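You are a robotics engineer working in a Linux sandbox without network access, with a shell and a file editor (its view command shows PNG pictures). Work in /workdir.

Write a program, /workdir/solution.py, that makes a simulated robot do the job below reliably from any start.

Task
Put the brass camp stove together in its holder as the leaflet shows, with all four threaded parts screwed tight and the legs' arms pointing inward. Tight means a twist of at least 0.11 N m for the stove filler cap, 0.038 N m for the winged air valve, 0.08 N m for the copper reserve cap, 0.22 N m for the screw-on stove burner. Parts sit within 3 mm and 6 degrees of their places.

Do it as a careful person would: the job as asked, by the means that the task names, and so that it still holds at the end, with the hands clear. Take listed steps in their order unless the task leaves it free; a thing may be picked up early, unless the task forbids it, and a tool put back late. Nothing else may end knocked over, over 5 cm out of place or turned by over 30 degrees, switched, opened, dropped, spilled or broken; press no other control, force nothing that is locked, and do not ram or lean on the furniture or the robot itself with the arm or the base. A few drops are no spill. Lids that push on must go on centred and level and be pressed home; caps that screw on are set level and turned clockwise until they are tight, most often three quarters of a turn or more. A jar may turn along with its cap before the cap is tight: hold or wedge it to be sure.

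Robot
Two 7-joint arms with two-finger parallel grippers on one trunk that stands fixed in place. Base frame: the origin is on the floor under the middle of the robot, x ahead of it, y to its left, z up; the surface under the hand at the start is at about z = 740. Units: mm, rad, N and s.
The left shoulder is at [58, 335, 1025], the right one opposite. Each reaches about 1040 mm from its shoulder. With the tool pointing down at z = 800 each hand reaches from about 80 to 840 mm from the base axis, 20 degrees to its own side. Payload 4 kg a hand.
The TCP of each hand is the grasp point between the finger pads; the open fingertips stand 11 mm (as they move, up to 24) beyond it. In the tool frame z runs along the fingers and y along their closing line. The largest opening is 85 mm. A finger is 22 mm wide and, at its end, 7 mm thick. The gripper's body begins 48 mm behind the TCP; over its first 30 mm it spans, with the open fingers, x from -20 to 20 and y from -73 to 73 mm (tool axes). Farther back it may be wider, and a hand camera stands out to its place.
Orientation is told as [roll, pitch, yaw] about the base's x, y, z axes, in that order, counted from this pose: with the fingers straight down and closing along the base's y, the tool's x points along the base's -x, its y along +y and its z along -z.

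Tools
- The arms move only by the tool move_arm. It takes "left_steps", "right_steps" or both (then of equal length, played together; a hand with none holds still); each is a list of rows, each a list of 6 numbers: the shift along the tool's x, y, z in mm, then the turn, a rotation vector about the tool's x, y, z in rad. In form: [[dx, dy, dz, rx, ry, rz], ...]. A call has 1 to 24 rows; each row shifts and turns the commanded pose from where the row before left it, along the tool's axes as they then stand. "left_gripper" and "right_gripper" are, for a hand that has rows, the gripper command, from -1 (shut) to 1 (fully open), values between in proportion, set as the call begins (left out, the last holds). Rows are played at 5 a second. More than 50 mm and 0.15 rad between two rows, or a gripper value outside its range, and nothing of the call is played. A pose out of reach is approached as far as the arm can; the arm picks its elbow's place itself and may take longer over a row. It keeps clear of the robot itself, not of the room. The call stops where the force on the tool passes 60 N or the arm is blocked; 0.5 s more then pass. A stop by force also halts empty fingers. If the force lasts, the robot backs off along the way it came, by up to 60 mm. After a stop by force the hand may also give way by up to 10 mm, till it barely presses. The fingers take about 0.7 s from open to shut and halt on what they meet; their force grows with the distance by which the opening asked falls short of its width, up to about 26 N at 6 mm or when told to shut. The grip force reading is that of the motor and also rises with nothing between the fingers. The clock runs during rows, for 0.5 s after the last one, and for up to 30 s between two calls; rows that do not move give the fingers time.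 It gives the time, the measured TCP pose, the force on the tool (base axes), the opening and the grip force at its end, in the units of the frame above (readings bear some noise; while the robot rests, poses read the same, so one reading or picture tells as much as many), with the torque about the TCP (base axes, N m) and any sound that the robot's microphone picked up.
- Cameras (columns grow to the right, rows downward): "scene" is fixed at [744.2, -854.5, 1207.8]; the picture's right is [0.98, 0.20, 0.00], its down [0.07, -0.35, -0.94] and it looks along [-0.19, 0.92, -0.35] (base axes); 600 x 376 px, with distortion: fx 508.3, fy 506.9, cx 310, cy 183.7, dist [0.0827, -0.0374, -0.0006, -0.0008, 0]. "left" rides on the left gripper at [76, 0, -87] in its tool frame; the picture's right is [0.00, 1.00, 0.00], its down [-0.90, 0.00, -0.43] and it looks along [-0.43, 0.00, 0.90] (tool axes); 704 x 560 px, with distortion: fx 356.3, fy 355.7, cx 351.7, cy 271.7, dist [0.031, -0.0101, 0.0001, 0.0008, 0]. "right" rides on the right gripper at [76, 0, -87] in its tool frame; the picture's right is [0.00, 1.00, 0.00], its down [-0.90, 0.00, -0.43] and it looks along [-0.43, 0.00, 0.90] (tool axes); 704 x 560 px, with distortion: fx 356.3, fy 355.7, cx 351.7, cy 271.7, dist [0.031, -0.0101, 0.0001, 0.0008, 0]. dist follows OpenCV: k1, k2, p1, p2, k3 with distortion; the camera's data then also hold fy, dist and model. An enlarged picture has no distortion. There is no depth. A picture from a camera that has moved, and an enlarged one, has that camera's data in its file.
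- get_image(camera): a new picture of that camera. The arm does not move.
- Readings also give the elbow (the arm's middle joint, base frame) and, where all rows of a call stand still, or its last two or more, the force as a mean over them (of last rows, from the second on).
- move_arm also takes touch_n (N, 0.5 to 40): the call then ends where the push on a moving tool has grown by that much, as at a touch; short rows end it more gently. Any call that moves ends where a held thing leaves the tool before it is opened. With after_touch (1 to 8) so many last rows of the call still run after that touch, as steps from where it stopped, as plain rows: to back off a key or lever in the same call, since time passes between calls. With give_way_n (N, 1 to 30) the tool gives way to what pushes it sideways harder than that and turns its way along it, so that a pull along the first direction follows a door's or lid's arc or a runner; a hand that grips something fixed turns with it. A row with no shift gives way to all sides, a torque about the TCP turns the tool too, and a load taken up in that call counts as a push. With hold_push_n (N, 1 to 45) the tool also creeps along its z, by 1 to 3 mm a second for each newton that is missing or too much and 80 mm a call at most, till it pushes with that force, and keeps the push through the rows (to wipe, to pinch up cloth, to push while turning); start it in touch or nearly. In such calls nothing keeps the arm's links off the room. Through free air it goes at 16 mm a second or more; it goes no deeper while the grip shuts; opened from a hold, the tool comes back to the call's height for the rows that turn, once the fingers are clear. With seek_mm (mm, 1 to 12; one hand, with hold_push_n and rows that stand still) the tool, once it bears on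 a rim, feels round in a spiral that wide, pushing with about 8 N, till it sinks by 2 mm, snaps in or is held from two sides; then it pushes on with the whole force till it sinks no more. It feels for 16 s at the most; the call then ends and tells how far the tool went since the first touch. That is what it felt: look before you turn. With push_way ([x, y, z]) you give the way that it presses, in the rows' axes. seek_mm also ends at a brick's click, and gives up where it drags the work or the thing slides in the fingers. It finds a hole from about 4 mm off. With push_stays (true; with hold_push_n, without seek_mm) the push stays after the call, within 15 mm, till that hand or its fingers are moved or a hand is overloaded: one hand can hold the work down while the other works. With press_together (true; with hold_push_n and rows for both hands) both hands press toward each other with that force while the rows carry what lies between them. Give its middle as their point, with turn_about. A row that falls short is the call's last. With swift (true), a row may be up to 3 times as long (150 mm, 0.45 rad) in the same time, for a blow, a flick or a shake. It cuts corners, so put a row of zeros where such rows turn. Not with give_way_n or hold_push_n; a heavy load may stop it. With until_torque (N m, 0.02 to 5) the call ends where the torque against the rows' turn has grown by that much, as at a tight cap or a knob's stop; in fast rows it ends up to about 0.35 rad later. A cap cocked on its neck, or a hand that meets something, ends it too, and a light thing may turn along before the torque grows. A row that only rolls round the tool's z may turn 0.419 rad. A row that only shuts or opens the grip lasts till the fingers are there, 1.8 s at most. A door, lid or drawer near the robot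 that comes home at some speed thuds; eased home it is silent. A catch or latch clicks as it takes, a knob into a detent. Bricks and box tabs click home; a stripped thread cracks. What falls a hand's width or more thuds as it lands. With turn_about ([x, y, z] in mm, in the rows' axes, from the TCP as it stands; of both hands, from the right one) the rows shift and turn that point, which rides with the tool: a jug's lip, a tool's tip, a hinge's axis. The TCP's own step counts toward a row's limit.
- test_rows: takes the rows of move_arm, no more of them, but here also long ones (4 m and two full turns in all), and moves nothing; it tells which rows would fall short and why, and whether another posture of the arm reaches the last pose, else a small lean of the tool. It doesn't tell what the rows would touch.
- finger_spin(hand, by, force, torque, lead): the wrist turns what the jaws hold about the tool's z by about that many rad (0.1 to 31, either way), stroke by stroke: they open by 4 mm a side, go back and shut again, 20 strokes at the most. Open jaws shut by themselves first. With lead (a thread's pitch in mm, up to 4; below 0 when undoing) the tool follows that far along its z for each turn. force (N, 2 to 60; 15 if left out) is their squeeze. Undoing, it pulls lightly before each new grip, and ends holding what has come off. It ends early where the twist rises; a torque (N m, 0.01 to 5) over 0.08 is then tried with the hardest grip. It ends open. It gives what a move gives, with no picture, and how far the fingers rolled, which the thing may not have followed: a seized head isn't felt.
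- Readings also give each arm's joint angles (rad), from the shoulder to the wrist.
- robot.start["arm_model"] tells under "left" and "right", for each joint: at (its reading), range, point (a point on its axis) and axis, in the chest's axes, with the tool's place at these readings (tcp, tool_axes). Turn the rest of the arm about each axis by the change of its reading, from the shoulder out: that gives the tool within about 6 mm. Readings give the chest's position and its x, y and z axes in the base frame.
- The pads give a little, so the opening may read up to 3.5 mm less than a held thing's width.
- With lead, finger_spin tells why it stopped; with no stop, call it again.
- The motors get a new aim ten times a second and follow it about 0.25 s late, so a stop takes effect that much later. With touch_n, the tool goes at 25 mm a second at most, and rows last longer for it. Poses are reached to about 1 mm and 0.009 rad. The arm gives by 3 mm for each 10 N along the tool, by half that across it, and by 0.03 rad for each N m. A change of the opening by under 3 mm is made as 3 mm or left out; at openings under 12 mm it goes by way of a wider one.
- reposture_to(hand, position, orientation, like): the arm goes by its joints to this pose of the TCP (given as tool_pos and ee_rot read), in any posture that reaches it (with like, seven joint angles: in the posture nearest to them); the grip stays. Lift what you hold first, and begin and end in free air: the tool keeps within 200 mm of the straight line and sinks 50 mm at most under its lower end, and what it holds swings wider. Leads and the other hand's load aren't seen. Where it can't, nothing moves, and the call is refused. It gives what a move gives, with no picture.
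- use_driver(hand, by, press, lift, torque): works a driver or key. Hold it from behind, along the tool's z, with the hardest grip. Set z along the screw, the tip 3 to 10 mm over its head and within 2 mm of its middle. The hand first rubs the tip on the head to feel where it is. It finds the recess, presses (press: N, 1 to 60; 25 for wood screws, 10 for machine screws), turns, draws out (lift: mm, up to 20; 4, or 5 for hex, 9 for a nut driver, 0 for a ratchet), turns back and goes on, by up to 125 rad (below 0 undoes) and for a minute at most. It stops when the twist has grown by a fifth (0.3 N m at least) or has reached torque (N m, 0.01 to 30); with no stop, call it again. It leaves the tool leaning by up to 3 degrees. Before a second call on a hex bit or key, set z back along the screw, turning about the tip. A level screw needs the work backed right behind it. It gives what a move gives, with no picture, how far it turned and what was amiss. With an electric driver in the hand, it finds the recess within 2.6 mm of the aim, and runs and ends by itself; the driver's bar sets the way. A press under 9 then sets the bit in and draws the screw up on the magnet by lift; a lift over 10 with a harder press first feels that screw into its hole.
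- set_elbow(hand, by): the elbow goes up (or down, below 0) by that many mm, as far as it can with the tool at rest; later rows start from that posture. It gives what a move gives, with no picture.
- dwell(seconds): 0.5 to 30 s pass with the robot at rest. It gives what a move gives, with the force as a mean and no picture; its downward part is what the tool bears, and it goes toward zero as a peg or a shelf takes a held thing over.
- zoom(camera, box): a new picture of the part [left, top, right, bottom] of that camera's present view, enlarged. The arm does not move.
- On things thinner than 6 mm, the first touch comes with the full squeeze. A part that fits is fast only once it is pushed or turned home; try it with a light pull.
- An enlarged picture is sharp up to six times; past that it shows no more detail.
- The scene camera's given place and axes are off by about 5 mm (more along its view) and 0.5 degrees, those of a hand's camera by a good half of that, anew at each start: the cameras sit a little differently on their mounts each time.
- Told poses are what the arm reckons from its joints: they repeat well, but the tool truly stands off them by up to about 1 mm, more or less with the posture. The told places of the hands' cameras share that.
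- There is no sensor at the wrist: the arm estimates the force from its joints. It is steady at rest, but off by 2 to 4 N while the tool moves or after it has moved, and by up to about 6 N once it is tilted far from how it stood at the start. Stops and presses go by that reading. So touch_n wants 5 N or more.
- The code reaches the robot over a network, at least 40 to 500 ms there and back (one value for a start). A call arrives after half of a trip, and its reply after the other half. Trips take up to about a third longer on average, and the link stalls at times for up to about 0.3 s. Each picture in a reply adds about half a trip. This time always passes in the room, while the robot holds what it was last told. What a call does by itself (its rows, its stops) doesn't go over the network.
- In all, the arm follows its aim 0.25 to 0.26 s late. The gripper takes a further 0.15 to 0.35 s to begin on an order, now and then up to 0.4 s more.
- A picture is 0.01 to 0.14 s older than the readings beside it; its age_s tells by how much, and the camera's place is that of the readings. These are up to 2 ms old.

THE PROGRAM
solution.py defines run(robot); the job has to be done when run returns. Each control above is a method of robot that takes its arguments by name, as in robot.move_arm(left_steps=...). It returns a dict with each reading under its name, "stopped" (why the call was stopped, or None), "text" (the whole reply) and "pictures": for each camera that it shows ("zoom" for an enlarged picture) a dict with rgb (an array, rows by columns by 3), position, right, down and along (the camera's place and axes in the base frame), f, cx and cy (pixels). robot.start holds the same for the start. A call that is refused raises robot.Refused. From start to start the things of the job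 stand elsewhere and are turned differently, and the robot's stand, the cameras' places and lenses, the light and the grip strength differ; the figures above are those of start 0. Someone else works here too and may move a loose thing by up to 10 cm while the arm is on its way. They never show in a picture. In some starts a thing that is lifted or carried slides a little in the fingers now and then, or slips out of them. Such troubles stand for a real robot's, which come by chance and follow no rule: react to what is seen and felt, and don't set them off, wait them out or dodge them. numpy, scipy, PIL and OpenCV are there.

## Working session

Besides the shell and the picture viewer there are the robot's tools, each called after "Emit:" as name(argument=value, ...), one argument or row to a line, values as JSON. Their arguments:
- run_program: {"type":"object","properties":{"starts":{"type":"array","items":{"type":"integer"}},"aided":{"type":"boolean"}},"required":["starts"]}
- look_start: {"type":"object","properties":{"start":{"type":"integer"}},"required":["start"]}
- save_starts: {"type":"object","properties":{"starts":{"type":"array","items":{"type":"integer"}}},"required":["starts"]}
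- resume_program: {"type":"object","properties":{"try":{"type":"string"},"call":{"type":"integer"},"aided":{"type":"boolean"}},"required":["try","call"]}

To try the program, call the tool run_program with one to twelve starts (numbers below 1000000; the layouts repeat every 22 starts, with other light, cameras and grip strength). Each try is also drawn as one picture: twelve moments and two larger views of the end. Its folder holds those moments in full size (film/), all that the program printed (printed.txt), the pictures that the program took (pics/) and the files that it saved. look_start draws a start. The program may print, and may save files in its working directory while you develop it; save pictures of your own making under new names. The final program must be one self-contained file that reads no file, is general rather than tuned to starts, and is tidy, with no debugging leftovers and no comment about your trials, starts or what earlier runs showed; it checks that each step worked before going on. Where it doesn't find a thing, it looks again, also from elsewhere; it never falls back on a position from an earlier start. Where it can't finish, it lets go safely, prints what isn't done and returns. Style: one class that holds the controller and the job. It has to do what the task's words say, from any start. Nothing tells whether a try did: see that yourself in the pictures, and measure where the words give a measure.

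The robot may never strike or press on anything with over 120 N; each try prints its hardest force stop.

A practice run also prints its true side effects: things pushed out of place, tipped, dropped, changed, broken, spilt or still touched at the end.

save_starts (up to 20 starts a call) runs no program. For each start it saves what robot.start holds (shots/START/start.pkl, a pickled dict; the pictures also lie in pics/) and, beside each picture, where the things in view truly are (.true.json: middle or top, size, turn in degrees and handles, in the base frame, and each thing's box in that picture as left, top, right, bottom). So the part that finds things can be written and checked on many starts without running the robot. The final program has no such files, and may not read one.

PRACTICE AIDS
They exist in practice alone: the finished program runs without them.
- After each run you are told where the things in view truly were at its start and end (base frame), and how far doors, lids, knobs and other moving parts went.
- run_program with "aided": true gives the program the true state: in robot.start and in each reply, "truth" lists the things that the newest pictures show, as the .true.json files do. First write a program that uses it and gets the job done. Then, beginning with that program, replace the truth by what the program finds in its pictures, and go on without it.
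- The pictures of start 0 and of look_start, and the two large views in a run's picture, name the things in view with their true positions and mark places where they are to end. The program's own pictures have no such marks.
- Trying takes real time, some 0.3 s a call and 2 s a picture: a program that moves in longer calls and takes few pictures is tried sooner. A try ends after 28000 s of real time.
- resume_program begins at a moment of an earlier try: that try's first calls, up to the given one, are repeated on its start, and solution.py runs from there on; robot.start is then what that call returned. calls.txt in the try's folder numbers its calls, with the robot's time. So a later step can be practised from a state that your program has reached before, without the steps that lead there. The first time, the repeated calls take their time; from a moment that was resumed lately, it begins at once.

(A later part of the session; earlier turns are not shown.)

```bash
cd /workdir; cat src/40_vision.py
```

```text
# ---------------------------------------------------------------- finding shapes in pictures

CELL = 2.5


def make_view(picture, screen=()):
    """A picture ready for measuring; screen holds the solids of the hand that may be in it."""
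    u, _, v = np.linalg.svd(np.c_[picture["right"], picture["down"], picture["along"]])
    told = frame(picture["position"], u @ v)
    levels = [cv2.GaussianBlur(np.log(picture["rgb"].astype(np.float32) + 20), (0, 0), .6)]
    for _ in range(4):
        levels.append(cv2.pyrDown(levels[-1]))
    return Record(told=told, pose=told, levels=levels, maps={}, white=np.zeros(3), screen=screen,
                  f=np.array([picture["f"], picture.get("fy", picture["f"])]),
                  centre=np.array([picture["cx"], picture["cy"]]), bend=picture.get("dist", (0, 0))[:2],
                  size=np.array(picture["rgb"].shape[1::-1]))


def project(view, points):
    p = (points - view.pose[:3, 3]) @ view.pose[:3, :3]
    flat = p[..., :2] / np.maximum(p[..., 2:], 1)
    r2 = np.minimum((flat * flat).sum(-1, keepdims=True), 2)
    return flat * (1 + view.bend[0] * r2 + view.bend[1] * r2 * r2) * view.f + view.centre


def shows(view, points, others=()):
    """Tells for each point whether it lies in the picture with nothing before it."""
    uv = project(view, points)
    seen = ((uv > 3) & (uv < view.size - 4)).all(1)
    if seen.any():
        seen[seen] = ~hidden([*view.screen, *others], points[seen], view.pose[:3, 3])
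    return seen


def pixel_size(view, point):
    return max((point - view.pose[:3, 3]) @ view.pose[:3, 2], 50) / view.f[0]


def level_for(view, point, millimetres):
    return int(np.clip(np.log2(millimetres / pixel_size(view, point)) + .3, 0, 4))


def sample(image, uv):
    grid = uv.reshape(-1, uv.shape[-2], 2).astype(np.float32)
    values = cv2.remap(image, grid, None, cv2.INTER_LINEAR, borderMode=cv2.BORDER_REPLICATE)
    return values.reshape(*uv.shape[:-1], -1)


def in_the_way(view, point, size, solids):
    """Those solids that stand near the line of sight to a thing of this size."""
    line = point + np.linspace(0, 1, 16)[:, None] * unit(view.pose[:3, 3] - point) * 240
    return [s for s in solids if distance([s], line).min() < size + 10]


def visible_outline(thing, pose, view, others):
    points, across = outline(thing, pose, view.pose[:3, 3])
    seen = shows(view, points + unit(view.pose[:3, 3] - points) * 2.5, others) if len(points) else []
    return points[seen], across[seen]


def edges_near(view, points, across, step):
    """Offsets and strengths of the picture's edges on short lines across the given edge points."""
    middle = points.mean(0)
    step = max(step, .75 * pixel_size(view, middle))
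    level = level_for(view, middle, step)
    along = np.cross(unit(view.pose[:3, 3] - points), across)
    k = np.arange(-9, 10)
    uv = project(view, points)
    du, dv = (project(view, points + way * step) - uv for way in (across, along))
    grid = uv[:, None, None] + k[:, None, None] * du[:, None, None] + np.arange(-2, 3)[:, None] * dv[:, None, None]
    values = sample(view.levels[level], grid.reshape(len(points), -1, 2) / 2 ** level)
    values = values.reshape(len(points), len(k), 5, 3).mean(2)
    slope = np.linalg.norm(values[:, 2:] - values[:, :-2], axis=-1)
    a, b, c = slope[:, 1:-3], slope[:, 2:-2], slope[:, 3:-1]
    rise = np.maximum(b - np.minimum(slope[:, :-4], slope[:, 4:]), 0) * ((b >= a) & (b > c))
    offsets = (k[3:-3] + np.clip(.5 * (a - c) / np.minimum(a - 2 * b + c, -1e-6), -.5, .5)) * step
    return offsets, rise ** 2 / (rise ** 2 + .06 ** 2), step


def fit(thing, pose, views, freedom, steps, others=(), axes=np.eye(3), swell=.1):
    """Moves a shape until its edges lie on those in the pictures.

    freedom is how far it may be off: three shifts (mm) and three turns (degrees), in the given axes;
    swell is how much wider or narrower than it is the shape may look.
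    The result tells the share of its edges that were found, and their surplus over those that were not.
    """
    stiff = (np.r_[np.array(freedom) * np.repeat([1, np.pi / 180], 3), swell] + 1e-5) ** -2
    size = np.linalg.norm(thing.points - thing.middle, axis=1).max()
    blocks = [in_the_way(view, apply(pose, thing.middle), size, others) for view in views]
    moved = np.zeros(7)
    for step in steps:
        middle = apply(pose, thing.middle)
        rows = []
        for view, block in zip(views, blocks):
            points, across = visible_outline(thing, pose, view, block)
            if len(points) > 5:
                offsets, strengths, used = edges_near(view, points, across, step)
                rows.append(np.c_[across @ axes, np.cross(points - middle, across) @ axes, np.ones(len(points)),
                                  np.full(len(points), used), offsets, strengths])
        if not rows:
            return Record(pose=pose, share=0.0, surplus=0.0, count=0)
        rates, used, offsets, strengths = np.split(np.vstack(rows), [7, 8, 21], axis=1)
        change = np.zeros(7)
        for width in (2.4, 1.8, 1.4, 1.1, 1.0):
            pull = strengths * np.exp(-.5 * ((offsets - (rates @ change)[:, None]) / (width * used)) ** 2)
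            total = pull.sum(1)
            weight = total / (total + .15) / (4 * used[:, 0] ** 2)
            aim = (pull * offsets).sum(1) / (total + 1e-9)
            change = np.linalg.solve(rates.T @ (rates * weight[:, None]) + np.diag(stiff),
                                     rates.T @ (weight * aim) - stiff * moved)
        moved[:6] += change[:6]
        turn = Rotation.from_rotvec(axes @ change[3:6]).as_matrix()
        pose = frame(middle + axes @ change[:3], turn) @ frame(-middle) @ pose
    found = pull.max(1)
    return Record(pose=pose, share=float(found.mean()), surplus=float((found - .4).sum()), count=len(found))


def edge_maps(view, level):
    """For eight directions, how much each pixel looks like an edge across that direction."""
    if level not in view.maps:
        gx, gy = (cv2.Sobel(view.levels[level], -1, *order) / 4 for order in ((1, 0), (0, 1)))
        xx, xy, yy = (gx * gx).sum(2), (gx * gy).sum(2), (gy * gy).sum(2)
        power = xx + yy + 1e-9
        maps = [((xx * c * c + 2 * xy * c * s + yy * s * s) / power) ** 4 * power / (power + .12 ** 2)
                for c, s in ((np.cos(at), np.sin(at)) for at in np.arange(8) * np.pi / 8)]
        view.maps[level] = np.pad(255 * np.array(maps), ((0, 0), (1, 1), (1, 1)), constant_values=50).astype(np.uint8)
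    return view.maps[level]


def search(thing, poses, shifts, views, grain, others=(), keep=4):
    """Tries each pose with each shift and gives the best few; grain is the spacing of the shifts."""
    middle = apply(poses[0], thing.middle) + shifts.mean(0)
    size = np.linalg.norm(thing.points - thing.middle, axis=1).max()
    blocks = [in_the_way(view, middle, size, others) for view in views]
    ranked = []
    for pose in poses:
        total, weight = np.zeros(len(shifts)), .3
        for view, block in zip(views, blocks):
            points, across = outline(thing, pose, view.pose[:3, 3])
            every = max(1, len(points) // 70)
            points, across = points[::every], across[::every]
            seen = shows(view, points + unit(view.pose[:3, 3] - points) * (2.5 + 2 * grain), block)
            if seen.sum() < 6:
                continue
            points, across = points[seen], across[seen]
            level = level_for(view, middle, grain * .7)
            maps = edge_maps(view, level)
            way = project(view, points + across) - project(view, points)
            bins = np.round(np.arctan2(way[:, 1], way[:, 0]) * 8 / np.pi).astype(int) % 8
            uv = np.clip(project(view, points + shifts[:, None]) / 2 ** level + 1.5, 0,
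                         np.array(maps.shape[:0:-1]) - 1).astype(int)
            total += maps[bins, uv[..., 1], uv[..., 0]].sum(1) / 255 / len(seen)
            weight += seen.mean()
        ranked.append((total.max() / weight, shifted(pose, shifts[total.argmax()])))
    ranked.sort(key=lambda entry: -entry[0])
    return [Record(pose=pose, share=share) for share, pose in ranked[:keep]]


def colours(view, points, millimetres):
    """Log colours at the points, with the camera's cast taken out."""
    level = level_for(view, points.mean(0), millimetres)
    uv = project(view, points) / 2 ** level
    rows = np.resize(uv, (-(-len(uv) // 500), 500, 2))
    return sample(view.levels[level], rows).reshape(-1, 3)[:len(uv)] - view.white


def greyest(logs):
    """The middle colour of the greyer half of these."""
    strength = np.linalg.norm(logs - logs.mean(1, keepdims=True), axis=1)
    return np.median(logs[strength <= np.median(strength)], axis=0)


def likeness(colour, logs):
    """How well log colours, counted from the table's grey, suit a material: from 0 to 1."""
    def above(value, limit, soft):
        return 1 / (1 + np.exp(np.clip((limit - value) / soft, -30, 30)))

    red, yellow, light = logs[:, 0] - logs[:, 1], logs[:, 1] - logs[:, 2], logs.mean(1)
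    gold, warmth = yellow - 1.5 * red, red + yellow
    return {"brass": lambda: above(gold, .12, .025) * above(yellow, .25, .04),
            "copper": lambda: above(-gold, .2, .03) * above(red, .2, .03),
            "black": lambda: above(-light, .45, .06) * above(-warmth, -.15, .04),
            "steel": lambda: above(-abs(gold), -.16, .025) * above(-warmth, -.55, .06),
            "wood": lambda: above(warmth, .22, .04) * above(-abs(gold), -.14, .025),
            "green": lambda: above(-red, .15, .03),
            "paper": lambda: above(light, .12, .04) * above(-warmth, -.18, .04)}[colour]()


def vote(colour, points, views, millimetres, others=()):
    """How well each point shows a material in those pictures that see it, and how many do."""
    total, count = np.zeros(len(points)), np.zeros(len(points))
    for view in views:
        seen = shows(view, points, others)
        if seen.any():
            total[seen] += likeness(colour, colours(view, points[seen], millimetres))
            count += seen
    return total, count


def tint(thing, colour, pose, views, others=()):
    """The share of a thing that shows its colour."""
    total, count = vote(colour, apply(pose, thing.core), views, 1, others)
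    return total.sum() / (count.sum() + 3)


def peaks(scores, places, apart, count):
    """Indices of the best places that lie so far apart."""
    scores, found = scores.copy(), []
    while len(found) < count and scores.max(initial=0) > 0:
        found.append(scores.argmax())
        scores[np.linalg.norm(places - places[found[-1]], axis=1) < apart] = 0
    return found


def find_large(thing, colour, base, views, others=(), tries=5):
    """A thing that stands level with its origin at this height, anywhere before the robot."""
    xs, ys = np.arange(100, 1200, 10.0), np.arange(-650, 650, 10.0)
    places, maps = lattice(xs, ys), {}
    layers = np.round(thing.core[:, 2] / 25) * 25
    for layer in set(layers):
        points = places + Z * (base + layer)
        total, count = vote(colour, points, views, 6, others)
        maps[layer] = (total / (count + 1) * (distance(others, points) > 0)).reshape(len(xs), -1)
    scores = []
    for yaw in range(0, 360, 10):
        cells = np.round(apply(turned(Z, yaw), thing.core)[:, :2] / 10).astype(int)
        scores.append(sum(np.roll(maps[layer], -cell, (0, 1)) for layer, cell in zip(layers, cells)).ravel())
    found, scores = [], np.array(scores)
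    for at in peaks(scores.max(0), places, 80, tries):
        poses = [frame(places[at] + Z * base) @ turned(Z, yaw) for yaw in range(0, 360, 6)]
        found += search(thing, poses, lattice(spread(66, 6), spread(66, 6)), views, 7, others, 3)
    fits = [fit(thing, each.pose, views, (12, 12, 0, 0, 0, 6), (4, 3, 2, 1.5, 1.5), others) for each in found]
    for each in fits:
        each.score = each.share * each.count / (each.count + len(thing.edges) / 4) \
            * tint(thing, colour, each.pose, views, others) ** .5
    return sorted(fits, key=lambda each: -each.score)


def calibrate(views, body):
    """The body's pose and how a camera sits on its mount, from its pictures of the body from many sides."""
    marks = lattice((-60, 60), (-60, 60), (50, 90))
    fits = [fit(BODY, body, [view], (6, 6, 6, 1, 1, 2), (2.5, 1.8, 1.2, .8, .5, .4, .3)) for view in views]
    seen = [project(view, apply(found.pose, marks)) for view, found in zip(views, fits)]

    def unpack(x):
        mount = frame(x[3:6], Rotation.from_rotvec(x[6:] / 500).as_matrix())
        for view in views:
            view.pose = view.told @ mount
        return shifted(body, (*x[:2], 0)) @ turned(Z, x[2]), mount

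    def misses(x):
        points = apply(unpack(x)[0], marks)
        return np.concatenate([x[3:] / 6] + [(project(view, points) - uv).ravel() * pixel_size(view, points[0])
                                             * found.share for view, found, uv in zip(views, fits, seen)])

    return unpack(optimize.least_squares(misses, np.zeros(9), loss="soft_l1", f_scale=.5).x)


def lying(kind, rests, step):
    """Turns that tilt and roll a part as listed and point it every way, about step degrees apart."""
    turns = []
    for tilt, roll in rests:
        count = int(360 * np.sin(np.radians(tilt)) / step)
        ways = np.arange(count) * 360 / count if count else kind.looks
        turns += [turned(Z, way) @ turned(Y, tilt) @ turned(Z, roll) @ frame(-kind.shape.middle) for way in ways]
    return turns


def best_fits(kind, found, views, grain, others):
    """Fits a part from each of these finds; the fits that explain most come first."""
    freedom = [2 * grain] * 3 + [np.degrees(3 * grain / kind.size)] * 3
    fits = [fit(kind.shape, each.pose, views, freedom, grain * np.array([.6, .45, .3, .2, .15]), others)
            for each in found]
    for each in fits:
        each.tint = tint(kind.shape, kind.colour, each.pose, views, others)
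        each.score = each.share * each.count / (each.count + len(kind.shape.edges) / 8) * min(1, .2 + 1.3 * each.tint)
    return sorted(fits, key=lambda each: -each.score)


def closest_fit(kind, pose, views, others):
    """The pose of a part in close pictures: as expected if that fits well, else any way it may lie there."""
    found = best_fits(kind, [Record(pose=pose)], views, 2, others)
    shifts = lattice(spread(12, 2), spread(12, 2), spread(6, 2))
    middle = frame(apply(pose, kind.shape.middle))
    leaning = [(tilt, roll) for tilt in np.linspace(0, 180, 9)[1:-1] for roll in (kind.looks if kind is VALVE else [0])]
    for rests, step in ((kind.rests, np.clip(340 / kind.size, 5, 22)), (leaning, 22)):
        if found[0].score < .5:
            poses = [middle @ turn for turn in lying(kind, rests, step)]
            found += best_fits(kind, search(kind.shape, poses, shifts, views, 2, others, 5), views, 2, others)
            found.sort(key=lambda each: -each.score)
    best, lead = found[0], 1
    if kind in (RESERVE, INNER, OUTER, CUP, WINDSHIELD):
        flipped = Record(pose=best.pose @ frame(2 * kind.shape.middle) @ turned(X, 180))
        both = [best, *best_fits(kind, [flipped], views, 2, others)]
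        signs = [right_way_round(kind, each, views, others) for each in both]
        best, lead = both[np.argmax(signs)], np.ptp(signs)
    best.sure = lead > .12
    return best


def right_way_round(kind, found, views, others):
    """How much speaks for a fit of a round part, against the same fit end for end."""
    if kind is CUP:
        return found.share + .04 * found.pose[2, 2]
    if kind is WINDSHIELD:
        return 1.5 * holes_below(found.pose, views, others)
    return mouth_below(kind, found.pose, views, others)


def mouth_below(kind, pose, views, others):
    """How much the pictures speak for a cap's mouth being at the lower end of this pose, not at the upper one."""
    total, out = 0.0, circle(36)
    for view, (z, way) in itertools.product(views, ((0, -1), (2 * kind.shape.middle[2], 1))):
        points = apply(pose, out * kind.shape.solids[0].bore + Z * z)
        sights = unit(view.pose[:3, 3] - points)
        facing = way * sights @ pose[:3, 2]
        seen = (facing > .1) & shows(view, points + way * pose[:3, 2], others)
        if seen.sum() > 5:
            across = unit(np.cross(np.cross(out, Z) @ pose[:3, :3].T, sights))
            offsets, strengths, step = edges_near(view, points[seen], across[seen], .35)
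            rim = (strengths * np.exp(-(offsets / step) ** 2 / 8)).max(1)
            total -= way * facing[seen] @ (rim - .5) / len(points)
    return total


def holes_below(pose, views, others):
    """How much the windshield's wall looks perforated near its lower end."""
    changes = [0.0]
    for view, radius, height in itertools.product(views, (27.2, 29.3), (9, 11, 16, 18)):
        points = apply(pose, circle(120) * radius + Z * height)
        seen = shows(view, points, [*others, *placed(WINDSHIELD.shape.solids, pose)])
        light = colours(view, points, .5).mean(1)
        changes += list(abs(light - np.roll(light, 2))[seen & np.roll(seen, 2)])
    return np.percentile(changes, 85)


def held_fit(kind, tool, in_hand, views, others):
    """The pose of a part between the fingers, where it can only slide and turn along the pads."""
    fine = fit(kind.shape, tool @ in_hand, views, (1, .3, 2, .5, 3, 1), (1.2, .8, .5, .3, .25), others, tool[:3, :3])
    poses = [tool @ turned(Y, pivot) @ in_hand for pivot in spread(24, min(6, 200 / kind.size))]
    shifts = lattice(spread(10, 2), [0], spread(14, 2)) @ tool[:3, :3].T
    slid = [fit(kind.shape, each.pose, views, (3, .3, 3, .5, 5, 1), (1.5, 1, .6, .3, .25), others, tool[:3, :3])
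            for each in search(kind.shape, poses, shifts, views, 2, others, 2)]
    best = max(slid, key=lambda each: each.surplus)
    return best if best.share > max(1.15 * fine.share, .33) and best.surplus > fine.surplus else fine


def squeezed(planned, actual):
    """A part's pose in the hand once the pads have centred it as planned; along the pads it stays as it was."""
    off = np.linalg.inv(planned) @ actual
    planned = planned @ turned(Z, heading(off[:3, 0] + np.cross(off[:3, 1], Z)))
    off = actual @ np.linalg.inv(planned)
    return frame(off[:3, 3] * [1, 0, 1]) @ turned(Y, np.degrees(turn_between(np.eye(4), off)[1])) @ planned


def ground(solids, places):
    """The places, set down on the highest wide top under each."""
    places = np.c_[places[:, :2], np.full(len(places), TABLE)]
    for s in solids:
        if s.radius > 100 and s.pose[2, 2] > .99 and s.z[1] - s.z[0] < 20:
            top = s.pose[2, 3] + s.z[1]
            places[(distance([s], places * [1, 1, 0] + Z * (top - .5)) < 0) & (places[:, 2] < top), 2] = top
    return places


def standing_out(image, mask):
    """How far each cell's colour is from the usual one near it; cells at the mask's rim are not judged."""
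    filled = np.where(mask[..., None], image, np.median(image[mask], axis=0))
    usual = cv2.medianBlur(np.clip(filled * 80 + 128.5, 0, 255).astype(np.uint8), 39) / 80 - 1.6
    return np.where(cv2.erode(mask.astype(np.uint8), np.ones((5, 5))), np.linalg.norm(image - usual, axis=2), np.inf)


def chart(views, middle, reach, solids):
    """A map of the flat tops round a place: what each picture shows there and how much that stands out in all."""
    axis = spread(reach, CELL)
    places = ground(solids, middle + lattice(axis, axis)).reshape(len(axis), -1, 3)
    odd, layers = np.full(places.shape[:2], np.inf), []
    for view in views:
        seen = shows(view, places.reshape(-1, 3) + Z, solids).reshape(odd.shape)
        if seen.any():
            image = np.zeros(places.shape, np.float32)
            image[seen] = colours(view, places[seen], CELL * .7)
            layers.append((seen, image[seen]))
            for top in set(places[seen, 2]):
                odd = np.minimum(odd, standing_out(image, seen & (places[..., 2] == top)))
    return Record(views=views, places=places, layers=layers, odd=np.where(odd < 9, np.clip(odd / .25, 0, 1), .4))


def coloured(area, colour):
    """How well each cell of a chart shows a material."""
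    total, count = np.zeros(area.odd.shape), np.full(area.odd.shape, .3)
    for seen, logs in area.layers:
        total[seen] += likeness(colour, logs)
        count += seen
    return total / count


def heaps(area):
    """Solids round the heaps of green cloth in a charted area."""
    cloth = cv2.morphologyEx((coloured(area, "green") > .55).astype(np.uint8), cv2.MORPH_OPEN, np.ones((5, 5)))
    count, labels = cv2.connectedComponents(cloth)
    patches = [area.places[labels == label, :2] for label in range(1, count)]
    return [prism(cells[spatial.ConvexHull(cells).vertices], TABLE, TABLE + 130) for cells in patches if len(cells) > 200]


def beyond(corners, points):
    """How far each point lies outside the corners' convex outline, seen from above."""
    walls = spatial.ConvexHull(corners[:, :2]).equations
    return (points[..., :2] @ walls[:, :2].T + walls[:, 2]).max(-1)


def footprint(kind, turn):
    """A filter for a chart that answers to a part's outline with nothing round it."""
    axis = spread(kind.size + 16, CELL)
    away = beyond(apply(turn, kind.shape.points), lattice(axis, axis)).reshape(len(axis), -1)
    inside, halo = away < 1, (away > 6) & (away < 14)
    return inside / inside.sum() - .6 * halo / halo.sum()


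def hunt(kind, area, marks, others):
    """The likeliest poses of a part that rests somewhere in a charted area, one for each place."""
    filled = [Record(**{**vars(s), "bore": 0}) for s in others]
    free = np.minimum(*(distance(filled, area.places + Z * height) for height in (7, 16))) > 3
    near_kit = np.interp(beyond(marks, area.places), (60, 140), (1, .4))
    signs = coloured(area, kind.colour) * (.15 + area.odd) * free * near_kit
    turns = lying(kind, kind.rests, np.clip(400 / kind.size, 6, 24))
    turns = [shifted(turn, -Z * apply(turn, kind.shape.points)[:, 2].min()) for turn in turns]
    lure = np.max([cv2.filter2D(signs, -1, footprint(kind, turn)) for turn in turns], axis=0).ravel()
    places, found = area.places.reshape(-1, 3), []
    shifts = lattice(*[spread(min(6 + kind.size / 3, 21), 3)] * 2, (0, 4, 9))
    for at in peaks(lure, places, min(kind.size + 8, 32), 20 if kind.colour == "steel" else 6):
        views = [view for view in area.views if shows(view, places[at, None] + Z * 10)[0]]
        if views and lure[at] > .25 * lure.max():
            poses = [shifted(turn, places[at]) for turn in turns]
            best = best_fits(kind, search(kind.shape, poses, shifts, views, 3, others, 3), views, 3, others)[0]
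            best.promise = best.score * lure[at] ** .5 * (distance(filled, apply(best.pose, kind.shape.core)) > 0).mean()
            found.append(best)
    middles = np.array([apply(each.pose, kind.shape.middle) for each in found])
    return [found[at] for at in peaks(np.array([each.promise for each in found]), middles, 15, 4)]
```

```bash
cd /workdir; sed -n 1,320p src/50_job.py
```

```text
# ---------------------------------------------------------------- the job

class StoveJob:
    """Works with one arm at a time and keeps track of where everything is.

    A step that goes wrong raises RuntimeError; the part is then looked for and tried again.
    """

    def __init__(self, robot):
        self.robot, self.reply = robot, dict(robot.start)
        self.hand, self.still, self.held, self.taken_at = "left", True, None, None
        self.lenses = {camera: make_view(robot.start["pictures"][camera]) for camera in CAMERAS}
        self.mounts = {camera: np.eye(4) for camera in CAMERAS}
        self.offsets = {camera: np.zeros(3) for camera in CAMERAS}
        self.whites = {camera: np.zeros(3) for camera in CAMERAS}
        self.body, self.fixtures, self.marks = None, [], np.zeros((0, 3))
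        self.parts = [Record(kind=kind, seat=kind.seats[ORDER[:i].count(kind)], pose=None, last=None, leads=[],
                             done=False) for i, kind in enumerate(ORDER)]

    # ------------------------------------------------------------ moving

    def call(self, control, **arguments):
        try:
            self.reply.update(getattr(self.robot, control)(**arguments))
        except self.robot.Refused as refusal:
            raise RuntimeError(f"{control} was refused: {refusal}") from refusal
        self.still = control in ("dwell", "zoom")
        if self.held and self.opening() < self.held.width - 4.5:
            part, self.held = self.held, None
            part.pose, part.last = None, self.tool()[:3, 3]
            raise RuntimeError("it slipped in the fingers")
        return self.reply["stopped"]

    def tool(self):
        axes = Rotation.from_euler("xyz", self.reply[self.hand + "_ee_rot"]).as_matrix()
        return frame(self.reply[self.hand + "_tool_pos"] + self.offsets[self.hand], axes) @ POINTING_DOWN

    def opening(self):
        return float(np.clip(self.reply[self.hand + "_finger_gap"], 0, FULL_OPENING))

    def rows(self, rows, **options):
        return self.call("move_arm", **{self.hand + "_steps": np.array(rows, float).tolist()}, **options)

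    def play(self, poses, step=48, **options):
        """Moves from where the tool is through the poses and tells why it stopped, if it did."""
        rows = []
        for start, goal in zip([self.tool(), *poses], poses):
            count = int(max(gap_between(start, goal) / step, np.linalg.norm(turn_between(start, goal)) / .145)) + 1
            way = between(start, goal, count)
            rows += [[*(np.linalg.inv(a) @ b)[:3, 3], *turn_between(a, b)] for a, b in zip(way, way[1:])]
        for first in range(0, len(rows), 24):
            if self.rows(rows[first:first + 24], **options):
                break
        return self.reply["stopped"]

    def settle(self, goal):
        """Takes out what is left between the tool and a pose that it has nearly reached."""
        for _ in range(3):
            if gap_between(self.tool(), goal) < .3 and np.linalg.norm(turn_between(self.tool(), goal)) < .005:
                break
            self.play([goal], 5)

    def grip(self, opening):
        opening = min(opening, FULL_OPENING)
        if abs(opening - self.opening()) > 2:
            self.rows([np.zeros(6)], **{self.hand + "_gripper": 2 * opening / FULL_OPENING - 1})

    def obstacles(self, *but):
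        solids = [*self.fixtures, *(placed(BODY.solids, self.body) if self.body is not None else [])]
        for part in self.parts:
            if part.pose is not None and not any(part is other for other in (self.held, *but)):
                solids += placed(part.kind.shape.solids, part.pose)
        return solids

    def balls(self):
        balls = hand_balls(self.opening())
        return np.vstack([balls, load_balls(self.held.kind, self.held.in_hand)]) if self.held else balls

    def travel(self, goal):
        """Goes to a pose in free air along a way that is clear of everything known."""
        for _ in range(3):
            way = route(self.hand, self.tool(), goal, self.balls(), self.obstacles())
            if way is None:
                raise RuntimeError("no clear way")
            self.play(way)
            if gap_between(self.tool(), goal) < 6 and np.linalg.norm(turn_between(self.tool(), goal)) < .04:
                return
            self.unwind()
        raise RuntimeError("the arm did not get there")

    def unwind(self):
        """Brings an arm that fell short back into the posture that the routes are planned for."""
        self.play([raised(self.hand, self.tool(), 1080)])
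        goal = parking(self.hand)
        self.call("reposture_to", hand=self.hand, position=goal[:3, 3].tolist(),
                  orientation=Rotation.from_matrix((goal @ POINTING_DOWN)[:3, :3]).as_euler("xyz").tolist(),
                  like=posture(self.hand, goal[None]).joints[0].tolist())

    def use(self, hand):
        """Parks the other arm and makes this one the working arm."""
        self.hand = next(other for other in SIDES if other != hand)
        if gap_between(self.tool(), parking(self.hand)) > 30:
            self.travel(parking(self.hand))
        self.hand = hand

    # ------------------------------------------------------------ looking

    def snap(self, camera, box):
        if not self.still:
            self.call("dwell", seconds=.5)
        self.call("zoom", camera=camera, box=[int(round(v)) for v in box])
        view = make_view(self.reply["pictures"]["zoom"], placed(hand_solids(self.opening()), self.tool()))
        view.camera = camera
        return self.corrected(view)

    def corrected(self, view):
        """The picture with what has been learnt about its camera applied."""
        view.pose = shifted(view.told, self.offsets[view.camera]) @ self.mounts[view.camera]
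        view.white = self.whites[view.camera]
        return view

    def look(self, point, radius, camera=None):
        """An enlarged picture of what lies within radius of the point, by the working hand or another camera."""
        camera = camera or self.hand
        lens = self.lenses[camera]
        eye = (self.tool() @ CAMERA if camera == self.hand else lens.told) @ self.mounts[camera]
        p = apply(np.linalg.inv(eye), point)
        half = lens.size * np.clip(radius * lens.f[0] / max(p[2], 50) / lens.size[1], 1 / 12, 1 / 2)
        corner = np.clip(p[:2] / max(p[2], 50) * lens.f + lens.centre - half, 0, lens.size - 2 * half)
        return self.snap(camera, [*corner, *(corner + 2 * half)])

    def side_view(self, pose, kind):
        """The scene camera's picture of the stove and of a part on or over it."""
        top = max(apply(pose, kind.shape.points)[:, 2].max(), self.body[2, 3] + 100)
        return self.look((*self.body[:2, 3], (top + self.body[2, 3]) / 2 + 10), (top - self.body[2, 3]) / 2 + 25, "scene")

    def look_round(self, points, radius, backs, count, but=(), lowest=0, **wishes):
        """Yields pictures of the points from several sides."""
        poses = standpoints(self.hand, points.mean(0), backs, self.balls(), self.obstacles(), lowest)
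        for pose in pick_standpoints(self.hand, poses, self.tool(), points, self.obstacles(*but), count, **wishes):
            self.travel(pose)
            yield self.look(points.mean(0), radius)

    def overview(self, hand):
        """Pictures of the whole table from well above all that stands on it."""
        self.use(hand)
        width, height = self.lenses[hand].size
        for x, pitch, share in ((400, -28, 1), (350, 0, .57), (560, 0, .57), (700, -18, .57)):
            self.travel(attitude(0, pitch, (x, 10 + 160 * SIDES[hand], 1060)))
            for left in sorted({0, 1 - share}):
                yield self.snap(hand, [left * width, 0, (left + share) * width, share * height])

    def scan(self, middles):
        """Pictures of the table round each of these places, from two or three sides."""
        for middle in middles:
            self.use(self.handiest(middle))
            yield from self.look_round(middle + lattice((-80, 0, 80), (-80, 0, 80), [15]), 170, (190, 250, 310),
                                       2 if len(middles) > 1 else 3, lowest=925)

    def calibrate(self, hand):
        """Learns from the stove's body how this hand's camera sits, and tells where this hand finds the body."""
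        self.use(hand)
        points = apply(self.body, [(0, 0, 100), (30, 0, 80), (-30, 0, 80)])
        views = list(self.look_round(points, 105, (110, 170, 260), 4, lowest=925, twist=.8))
        body = self.body
        for _ in range(2):
            body, self.mounts[hand] = calibrate(views, body)
        if fit(BODY, body, views, (1, 1, 1, .2, .2, 1), (.8, .5)).share < .3:
            raise LookupError("the stove's body was not found")
        return body

    def calibrate_scene(self):
        view = self.look(self.body[:3, 3] + Z * 45, 90, "scene")
        seen = search(BODY_IN_HOLDER, [self.body], lattice(spread(30, 2), spread(30, 2)) @ view.pose[:3, :3].T, [view], 2)
        seen = fit(BODY, seen[0].pose, [view], (6, 6, 6, .4, .4, .4), (2, 1.5, 1, .7, .5, .4))
        self.mounts["scene"] = np.linalg.inv(view.told) @ self.body @ np.linalg.inv(seen.pose) @ view.told

    def survey_stove(self):
        """Finds the stove's body and the leaflet, calibrates the cameras and gives the pictures from above."""
        for view in self.lenses.values():
            view.white = greyest(view.levels[3].reshape(-1, 3))
        views = [view for hand in SIDES for view in self.overview(hand)]
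        for view in views:
            view.white = self.lenses[view.camera].white
        every = [*self.lenses.values(), *views]
        self.body = find_large(BODY_IN_HOLDER, "brass", BODY_FOOT, every)[0].pose
        ring = np.array([apply(self.body @ turned(Z, at), (radius, 0, -9))
                         for radius in (130, 160, 190) for at in range(0, 360, 6)])
        for camera, lens in self.lenses.items():
            own = [lens, *(view for view in views if view.camera == camera)]
            greys = [colours(view, ring, 2)[shows(view, ring, self.obstacles())] + view.white for view in own]
            self.whites[camera] = lens.white = greyest(np.vstack(greys))
        every = [*self.lenses.values(), *map(self.corrected, views)]
        leaflet = find_large(LEAFLET, "paper", TABLE, every, self.obstacles(), 6)[0].pose
        self.fixtures = [s for x, y in ((8, -8), (-8, -8)) for s in placed(LEAFLET.solids, leaflet @ frame((x, y, 0)))]
        self.fixtures += placed(HOLDER.solids, self.body)
        bodies = {hand: self.calibrate(hand) for hand in reversed(SIDES)}
        self.body, self.offsets["right"] = bodies["left"], (bodies["left"] - bodies["right"])[:3, 3]
        self.fixtures[-len(HOLDER.solids):] = placed(HOLDER.solids, self.body)
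        self.marks = apply(self.body, HOLDER.points)
        self.calibrate_scene()
        return [self.corrected(view) for view in views if view.f[0] > 1.2 * self.lenses[view.camera].f[0]]

    def survey_board(self, board, fittings, views):
        """Finds a wooden board and which way round it lies."""
        pose = find_large(board, "wood", TABLE, views, self.obstacles())[0].pose
        pose = max(pose, pose @ turned(Z, 180),
                   key=lambda each: fit(fittings, each, views, (2, 2, 0, 0, 0, 1), (1.5, 1, .6)).share)
        self.fixtures += placed(board.solids + fittings.solids, pose)
        self.marks = np.vstack([self.marks, apply(pose, board.points)])
        return pose

    def survey(self):
        """Finds the stove, what stands round it and all the loose parts."""
        views = self.survey_stove()
        rack = self.survey_board(RACK, RACK_FITTINGS, views)
        self.survey_board(BOARD, BOARD_FITTINGS, views)
        area = chart(views, self.body[:3, 3], 470, self.obstacles())
        self.fixtures += heaps(area)
        for part, block in zip([part for part in self.parts if part.kind is LEG], LEG_BLOCKS):
            part.pose = rack @ block
        doubtful = []
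        for kind in (RING, BURNER, CUP, FILLER, RESERVE, VALVE, OUTER, WINDSHIELD, INNER):
            part, found = self.parts[ORDER.index(kind)], hunt(kind, area, self.marks, self.obstacles())
            part.pose, *part.leads = [each.pose for each in found] or [None]
            if not found or (len(found) > 1 and found[1].promise > .75 * found[0].promise):
                doubtful.append(part)
        for part in doubtful:
            self.locate(part)

    def handiest(self, point):
        """The hand that gets at a point best; the working one keeps the turn unless the other is much better."""
        def ease(hand):
            room = posture(hand, attitude(0, 0, point + Z * 60)[None]).span_room[0]
            return min(room, .7) + .45 * (hand == self.hand)
        return max(SIDES, key=ease)

    def inspect(self, part, pose):
        """Looks closely at where a part should be and gives the best fit of it there."""
        kind, middle = part.kind, apply(pose, part.kind.shape.middle)
        self.use(self.handiest(middle))
        points = middle + lattice((-.4, .4), (-.4, .4), [.2]) * kind.size
        views, others, found = [], self.obstacles(part), Record(pose=pose, score=0)
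        for view in self.look_round(points, kind.size + 22, (kind.size + 85, kind.size + 140), 3, [part],
                                    axis=Z if kind is LEG else pose[:3, 2]):
            views.append(view)
            if len(views) > 1:
                found = closest_fit(kind, pose, views, others)
                if found.score > .48 and found.sure:
                    break
        if found.score > .3 and gap_between(found.pose, self.body @ part.seat) < 25:
            views.append(self.side_view(found.pose, kind))
            part.pose = found.pose = fit(kind.shape, found.pose, views, (1, 1, 2, 2, 2, 2), (1, .6, .4, .3), others).pose
            self.refit_body(views)
        return found

    def guesses(self, part):
        """Yields poses in which a part may be: where it was, then what new pictures near and far suggest."""
        if part.pose is not None:
            part.last = part.pose[:3, 3]
            yield part.pose
        elif part.last is not None and np.linalg.norm((part.last - self.body[:3, 3])[:2]) < 110:
            yield self.body @ part.seat
        while part.leads:
            yield part.leads.pop(0)
        everywhere = apply(self.body, lattice((-200, 20, 240), (-150, 90)))
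        for middles, reach in ([] if part.last is None else [([part.last], 200)]) + [(everywhere, 470)]:
            middles = ground([], np.array(middles))
            area = chart(list(self.scan(middles)), middles.mean(0), reach, self.obstacles(part))
            yield from (each.pose for each in hunt(part.kind, area, self.marks, self.obstacles(part)))

    def locate(self, part):
        """Finds out exactly how a part lies."""
        fits = []
        for pose in self.guesses(part):
            part.pose = pose
            fits.append(self.inspect(part, pose))
            if fits[-1].score > .4:
                break
        best = max(fits, key=lambda each: each.score, default=None)
        if best is None or best.score < .3:
            part.pose = None
            raise LookupError(f"the {part.kind.name} was not found")
        part.pose, part.leads = best.pose, []

    def refit_body(self, views):
        """Follows the body, which can shift in its holder, with all that is mounted on it."""
        others = [s for part in self.parts if part.pose is not None for s in placed(
            part.kind.shape.solids, self.tool() @ part.in_hand if part is self.held else part.pose)]
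        found = fit(BODY, self.body, views, (2, 2, 1, .15, .15, 2), (1.5, 1, .6, .4, .3), others)
        if found.share > .2 and found.count > 40:
            moved = found.pose @ np.linalg.inv(self.body)
            self.body = found.pose @ frame(axes=found.pose[:3, :3].T @ turned(Z, heading(found.pose[:3, 0]))[:3, :3])
            for part in self.parts:
                if part.done:
                    part.pose = moved @ part.pose
        return found

    def refit_held(self, views):
        """Measures how the held part sits between the fingers."""
        part, tool = self.held, self.tool()
        found = held_fit(part.kind, tool, part.in_hand, views, self.obstacles())
        if found.share > .25:
            part.in_hand = np.linalg.inv(tool) @ found.pose
        return found

    # ------------------------------------------------------------ handling

    def plan(self, part, detour, grudges):
        solids = self.obstacles(part)
        spots = free_spots(part.kind, self.body, self.marks, solids)
        starts = {hand: (self.tool(), grudges[hand]) if hand == self.hand
                  else (attitude(0, 0, part.pose[:3, 3] + Z * 100), grudges[hand] + 8) for hand in SIDES}
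        move = plan_move(part.kind, grounded(part.kind, part.pose, self.fixtures), self.body @ part.seat, spots,
                         solids, starts, detour)
        if move is None:
            raise RuntimeError("there is no way to take hold of it")
        return move
```

```bash
cd /workdir; sed -n 320,600p src/50_job.py
```

```text
        return move

    def reach_for(self, part, tool, opening):
        """Brings the open fingers round a part, after a last look at it, and gives the corrected tool pose."""
        kind = part.kind
        self.grip(min(opening, self.opening()))
        self.travel(tool @ BACK)
        self.grip(opening)
        view = self.look(apply(part.pose, kind.shape.middle), kind.size + 14)
        found = fit(kind.shape, part.pose, [view], (2, 2, .6, .3, .3, 2 * (len(kind.rolls) < 7 or part.pose[2, 2] < .9)),
                    (1.2, .8, .5, .3, .25), self.obstacles(part))
        if found.share < .25 or gap_between(found.pose, part.pose) > 4:
            raise RuntimeError("it is no longer where it was")
        tool, part.pose = found.pose @ np.linalg.inv(part.pose) @ tool, found.pose
        self.play([tool @ frame((0, 0, -30))], 10)
        self.play([tool], 4, touch_n=7)
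        if gap_between(self.tool(), tool) > 3:
            self.play([tool @ BACK], 15)
            raise RuntimeError("the fingers met something on the way to it")
        self.settle(tool)
        return tool

    def pick(self, part, move):
        """Takes hold of a part and lifts it."""
        self.use(move.hand)
        part.pose = grounded(part.kind, part.pose, self.fixtures)
        tool = self.reach_for(part, move.tool, move.width + 2 * move.gap)
        tips = apply(tool, lattice((-11, 11), (-move.width / 2, move.width / 2), [fingertip(move.width)]))
        if move.width < 30 and (tips - ground(self.fixtures, tips))[:, 2].min() < 2 and part.pose[2, 2] < .9:
            if self.play([shifted(tool, -Z * 5)], .7, touch_n=5):
                self.play([shifted(self.tool(), Z * 1.2)])
        self.grip(0)
        if not -4 < self.opening() - move.width < 2:
            self.let_go(move.width + 2 * move.gap)
            raise RuntimeError("the fingers did not close on it as they should")
        part.in_hand = squeezed(np.linalg.inv(move.end) @ move.place, np.linalg.inv(self.tool()) @ part.pose)
        part.width, self.held, self.taken_at = move.width, part, self.tool()
        self.play([shifted(self.tool(), Z * 32)], 10)

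    def let_go(self, opening):
        """Opens the fingers and draws them back."""
        if self.held:
            self.held.pose, self.held = self.tool() @ self.held.in_hand, None
        self.grip(opening)
        self.taken_at = None
        self.play([self.tool() @ BACK], 15)

    def holding(self, move, place):
        """The tool pose that brings the held part to a place, turned about its axis as the move had it."""
        tool = place @ np.linalg.inv(self.held.in_hand)
        if self.held.kind.thread or len(self.held.kind.rolls) > 2 or not move.goal.final:
            rolls = range(0, 360, 3) if self.held.kind.thread and move.goal.final else self.held.kind.rolls
            tools = [place @ turned(Z, roll) @ np.linalg.inv(self.held.in_hand) for roll in rolls]
            tool = min(tools, key=lambda each: np.linalg.norm(turn_between(each, move.end)))
        return tool

    def checked(self, tool, least=-.7):
        """The tool pose, if the hand has room there."""
        if clearance(self.hand, tool[None], hand_balls(self.opening()), self.obstacles())[0] < least:
            raise RuntimeError("the hand has no room the way it holds it")
        return tool

    def set_down(self, tool, opening):
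        """Lowers what the fingers hold until it rests, about at this tool pose, and lets go."""
        self.travel(shifted(tool, Z * 25))
        if not self.play([shifted(tool, Z * 5)], 10, touch_n=7):
            self.play([shifted(tool, -Z * 4)], .8, touch_n=5)
        self.let_go(opening)

    def put_aside(self, move):
        """Sets the held part down on the table, for a better grasp."""
        kind = self.held.kind
        self.travel(shifted(self.holding(move, move.place), Z * 25))
        self.refit_held([self.look(apply(self.tool() @ self.held.in_hand, kind.shape.middle), kind.size + 18)])
        self.set_down(self.checked(self.holding(move, move.place)), move.width + 2 * move.gap)

    def put_on(self, move):
        """Sets the held part on its seat; where it catches on the rim, it feels round for the way in."""
        part, kind = self.held, self.held.kind
        on_body = np.linalg.inv(self.body) @ move.place
        for seek in (3, 4, 6):
            self.travel(shifted(self.holding(move, self.body @ on_body), Z * move.goal.rise))
            pose = self.tool() @ part.in_hand
            views = [self.look((2 * apply(pose, kind.shape.middle) + self.body[:3, 3] + Z * 66) / 3, 75),
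                     self.side_view(pose, kind)]
            self.refit_held(views)
            self.refit_body(views)
            tool = self.checked(self.holding(move, self.body @ on_body))
            above = shifted(tool, Z * (kind.mouth + 3 - on_body[2, 3]))
            if not self.play([above], 10, touch_n=7):
                self.settle(above)
                self.play([shifted(tool, -Z * 3)], 2 if move.goal.rise < 40 else 4, touch_n=5)
            if self.tool()[2, 3] - tool[2, 3] > 2.2:
                self.rows(np.zeros((3, 6)), hold_push_n=8, seek_mm=seek, push_way=(-self.tool()[2, :3]).tolist())
                x, y, z = (self.tool() - tool)[:3, 3]
                tool = shifted(tool, np.array([x, y, 0]) / max(np.hypot(x, y), 1))
                self.play([shifted(tool, Z * (z + .5))], 2)
                self.play([shifted(tool, -Z * 3)], 2, touch_n=5)
            if self.tool()[2, 3] - tool[2, 3] < 3:
                return self.let_go(move.width + 2 * move.gap)
            self.play([shifted(self.tool(), Z * (above[2, 3] + 5 - self.tool()[2, 3]))], 4)
        raise RuntimeError("it does not go onto its seat")

    def straighten(self, part):
        """Pinches the arm of a leg that stands in its socket, which turns it inward, and presses the leg home."""
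        self.use(self.handiest(part.pose[:3, 3]))
        seat = self.body @ part.seat
        above = max(self.misfit(part)[1], 0)
        middle = apply(seat, (19, 0, 115 + above + fingertip(5)))
        tools = np.array([attitude(heading(seat[:3, 0]) + way, 0, middle) for way in (0, 180)])
        tool = tools[np.argmin(effort(self.hand, tools, self.tool()) + 99 * (posture(self.hand, tools).slack < .03))]
        self.grip(28)
        self.travel(tool @ BACK)
        self.play([tool], 5, touch_n=7)
        self.settle(tool)
        self.grip(0)
        self.play([shifted(tool, -Z * (above + 1))], 1.5, touch_n=5)
        self.let_go(24)

    def wrist_twist(self):
        return self.reply[self.hand + "_joint angles"][6] * SIDES[self.hand]

    def twist(self, by, lead=0.0, pace=.25, **options):
        """Rolls the tool clockwise about its own axis; tells how far it got."""
        count, start = int(np.ceil(abs(by) / pace)), heading(self.tool()[:3, 0])
        self.rows([(0, 0, lead * by / count, 0, 0, by / count)] * count, **options)
        rolled = np.radians(start - heading(self.tool()[:3, 0]))
        return (rolled + .5) % (2 * np.pi) - .5

    def regrip(self, centre, opening, turn, period):
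        """Opens, winds the wrist back by turn and as many periods as it can, and shuts again with a light push."""
        self.grip(opening)
        turn -= period * np.floor((self.wrist_twist() + turn + 2.4) / period)
        goal = attitude(heading(-self.tool()[:3, 0]) - np.degrees(turn), 0, centre)
        if abs(turn) > .2:
            self.twist(turn, pace=.4)
        self.play([goal], 5)
        self.grip(0)

    def feels_tight(self, kind, steps):
        """Turns on by small steps and tells whether the twist at the wrist shows a tight thread."""
        most = 0
        for _ in range(steps):
            self.twist(.035 if kind is VALVE else .07, pace=.04)
            most = max(most, self.reply[self.hand + "_moment"][2])
            if most > kind.thread.tight + .3:
                return True
        return kind is not VALVE and most > kind.thread.tight + .08

    def screw(self, part):
        """Turns a part that sits on its thread clockwise and tells whether it got tight.

        The pads slip on a round cap well above the twist asked for. The valve is run down by the ends of
        its wing, where they slip too, and is then tightened by the wing's faces.
        """
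        kind, width, winged = part.kind, part.kind.holds[0].width, part.kind is VALVE
        self.use(self.handiest(part.pose[:3, 3]))
        part.pose = frame(part.pose[:3, 3]) @ turned(Z, heading(part.pose[:3, 0]))
        above, lead = max(self.misfit(part)[1], 0), kind.thread.pitch / (2 * np.pi)
        centre = twisting_centre(self.hand, kind, part.pose, above, self.obstacles(part))
        yaws = heading(part.pose[:3, 1]) + np.array([0, 180]) if winged else ANY_ROLL
        tools = np.array([attitude(yaw, 0, centre) for yaw in yaws])
        arm = posture(self.hand, tools)
        tool = tools[np.argmin(abs(arm.wrist_angles[:, 2] + 1.3) + effort(self.hand, tools, self.tool()) / 4)]
        centre = self.reach_for(part, tool, width + 10)[:3, 3]
        self.grip(0)
        self.rows([(0, 0, 1, 0, 0, 0)])
        rolled, surely_free, doubt = 0, (above + (-1 if winged else .5)) / lead, 1 if winged else 2
        while doubt and rolled < above / lead + 16:
            here = centre - Z * min(rolled * lead + .7, above + .3)
            if self.wrist_twist() > 1.7:
                self.regrip(here, width + 10, 0, np.pi if winged else .1)
            stroke = min(2.4 - self.wrist_twist(), 1.25 if winged else 4.8)
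            if rolled < surely_free:
                rolled += max(self.twist(min(stroke, max(surely_free - rolled, .5)), lead), .3)
            else:
                rolled += max(self.twist(stroke, lead, until_torque=.24), .3)
            flipped = self.opening() < width - 4
            if flipped and not winged:
                break
            if self.reply["stopped"] or flipped:
                if winged:
                    self.regrip(here, width + 10, 0 if flipped else 1.15, np.pi)
                doubt -= self.feels_tight(kind, 4 if not winged else 42 if flipped else 20)
                if winged and doubt:
                    self.regrip(here, width + 10, np.pi / 2, np.pi)
        part.pose = frame(part.pose[:3, 3] - Z * above) @ turned(Z, heading(self.tool()[:3, 0]))
        self.let_go(width + 10)
        return not doubt

    def misfit(self, part):
        """How far a part is from its seat: sideways and upward (mm), tilted and turned (degrees)."""
        off = np.linalg.inv(self.body @ part.seat) @ part.pose
        period = 360 / len(part.kind.rolls) if part.kind in (LEG, RING) else 1e-6
        return (np.linalg.norm(apply(off, part.kind.shape.middle)[:2]), off[2, 3], angle(off[:3, 2], Z),
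                abs((heading(off[:3, 0]) + period / 2) % period - period / 2))

    def seated(self, part):
        aside, above, tilt, turn = self.misfit(part)
        return aside < 2.6 and abs(above) < 2.5 and tilt < 5 and turn < 4.5

    def recover(self):
        """After a setback: sets down what is still between the fingers and draws the hand clear."""
        if self.taken_at is not None and self.opening() > 2:
            try:
                self.set_down(self.taken_at, self.opening() + 10)
            except RuntimeError:
                if self.opening() > 2:
                    self.play([shifted(self.tool(), -Z * (self.tool()[2, 3] - TABLE))], 5, touch_n=5)
        if self.held or self.opening() < 2 or self.reply[self.hand + "_grasp_force"] > 8:
            self.let_go(self.opening() + 12)
        self.taken_at = None

    def mount(self, part):
        """Brings one part onto its seat and tightens it, with a look at it after every move."""
        kind, stood, screwed, grudges = part.kind, 0, 0, dict.fromkeys(SIDES, 0)
        for _ in range(14):
            try:
                self.locate(part)
                aside, above, tilt, _ = self.misfit(part)
                if (screwed > 1 and above < 1.3) if kind.thread else self.seated(part):
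                    part.done = True
                    return
                if screwed > 4:
                    break
                if kind.thread and (screwed or aside < 2.8 and above < kind.thread.run + 2.5 and tilt < 6):
                    screwed += 1 + self.screw(part)
                elif kind is LEG and aside < 6 and above < 18 and tilt < 8:
                    self.straighten(part)
                else:
                    move = self.plan(part, 18 * (1 + 2 * stood), grudges)
                    self.pick(part, move)
                    stood += not move.goal.final and move.place[2, 2] > .9
                    (self.put_on if move.goal.final else self.put_aside)(move)
            except RuntimeError as setback:
                print(f"Setback with the {kind.name}: {setback}.")
                grudges[self.hand] += 6
                self.recover()
        raise LookupError(f"the {kind.name} could not be brought onto its seat")

    def review(self):
        """Looks over the finished stove and notes any outer part that has left its seat."""
        self.use(self.handiest(self.body[:3, 3]))
        points = apply(self.body, lattice((-50, 50), (-50, 50), [175]))
        views = list(self.look_round(points, 125, (150, 210), 2)) + [self.side_view(self.parts[-1].pose, RING)]
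        self.refit_body(views)
        for part in self.parts:
            if part.kind in (WINDSHIELD, LEG, RING):
                found = fit(part.kind.shape, part.pose, views, (2, 2, 2, 2, 2, 3), (1.5, 1, .6, .4), self.obstacles(part))
                part.pose = found.pose
                part.done = found.share > .2 and self.seated(part)

    def withdraw(self):
        """Lets go of everything and parks both arms."""
        try:
            self.recover()
            for hand in SIDES:
                self.use(hand)
        except RuntimeError as setback:
            print(f"The arms could not be parked: {setback}.")

    def run(self):
        try:
            self.survey()
            for part in self.parts:
                self.mount(part)
            self.review()
        except (LookupError, RuntimeError) as trouble:
            print(f"Stopped: {trouble}.")
        self.withdraw()
        missing = [part.kind.name for part in self.parts if not part.done]
        print("Not done: " + ", ".join(missing) + "." if missing else "The stove is put together.")


def run(robot):
    StoveJob(robot).run()
```

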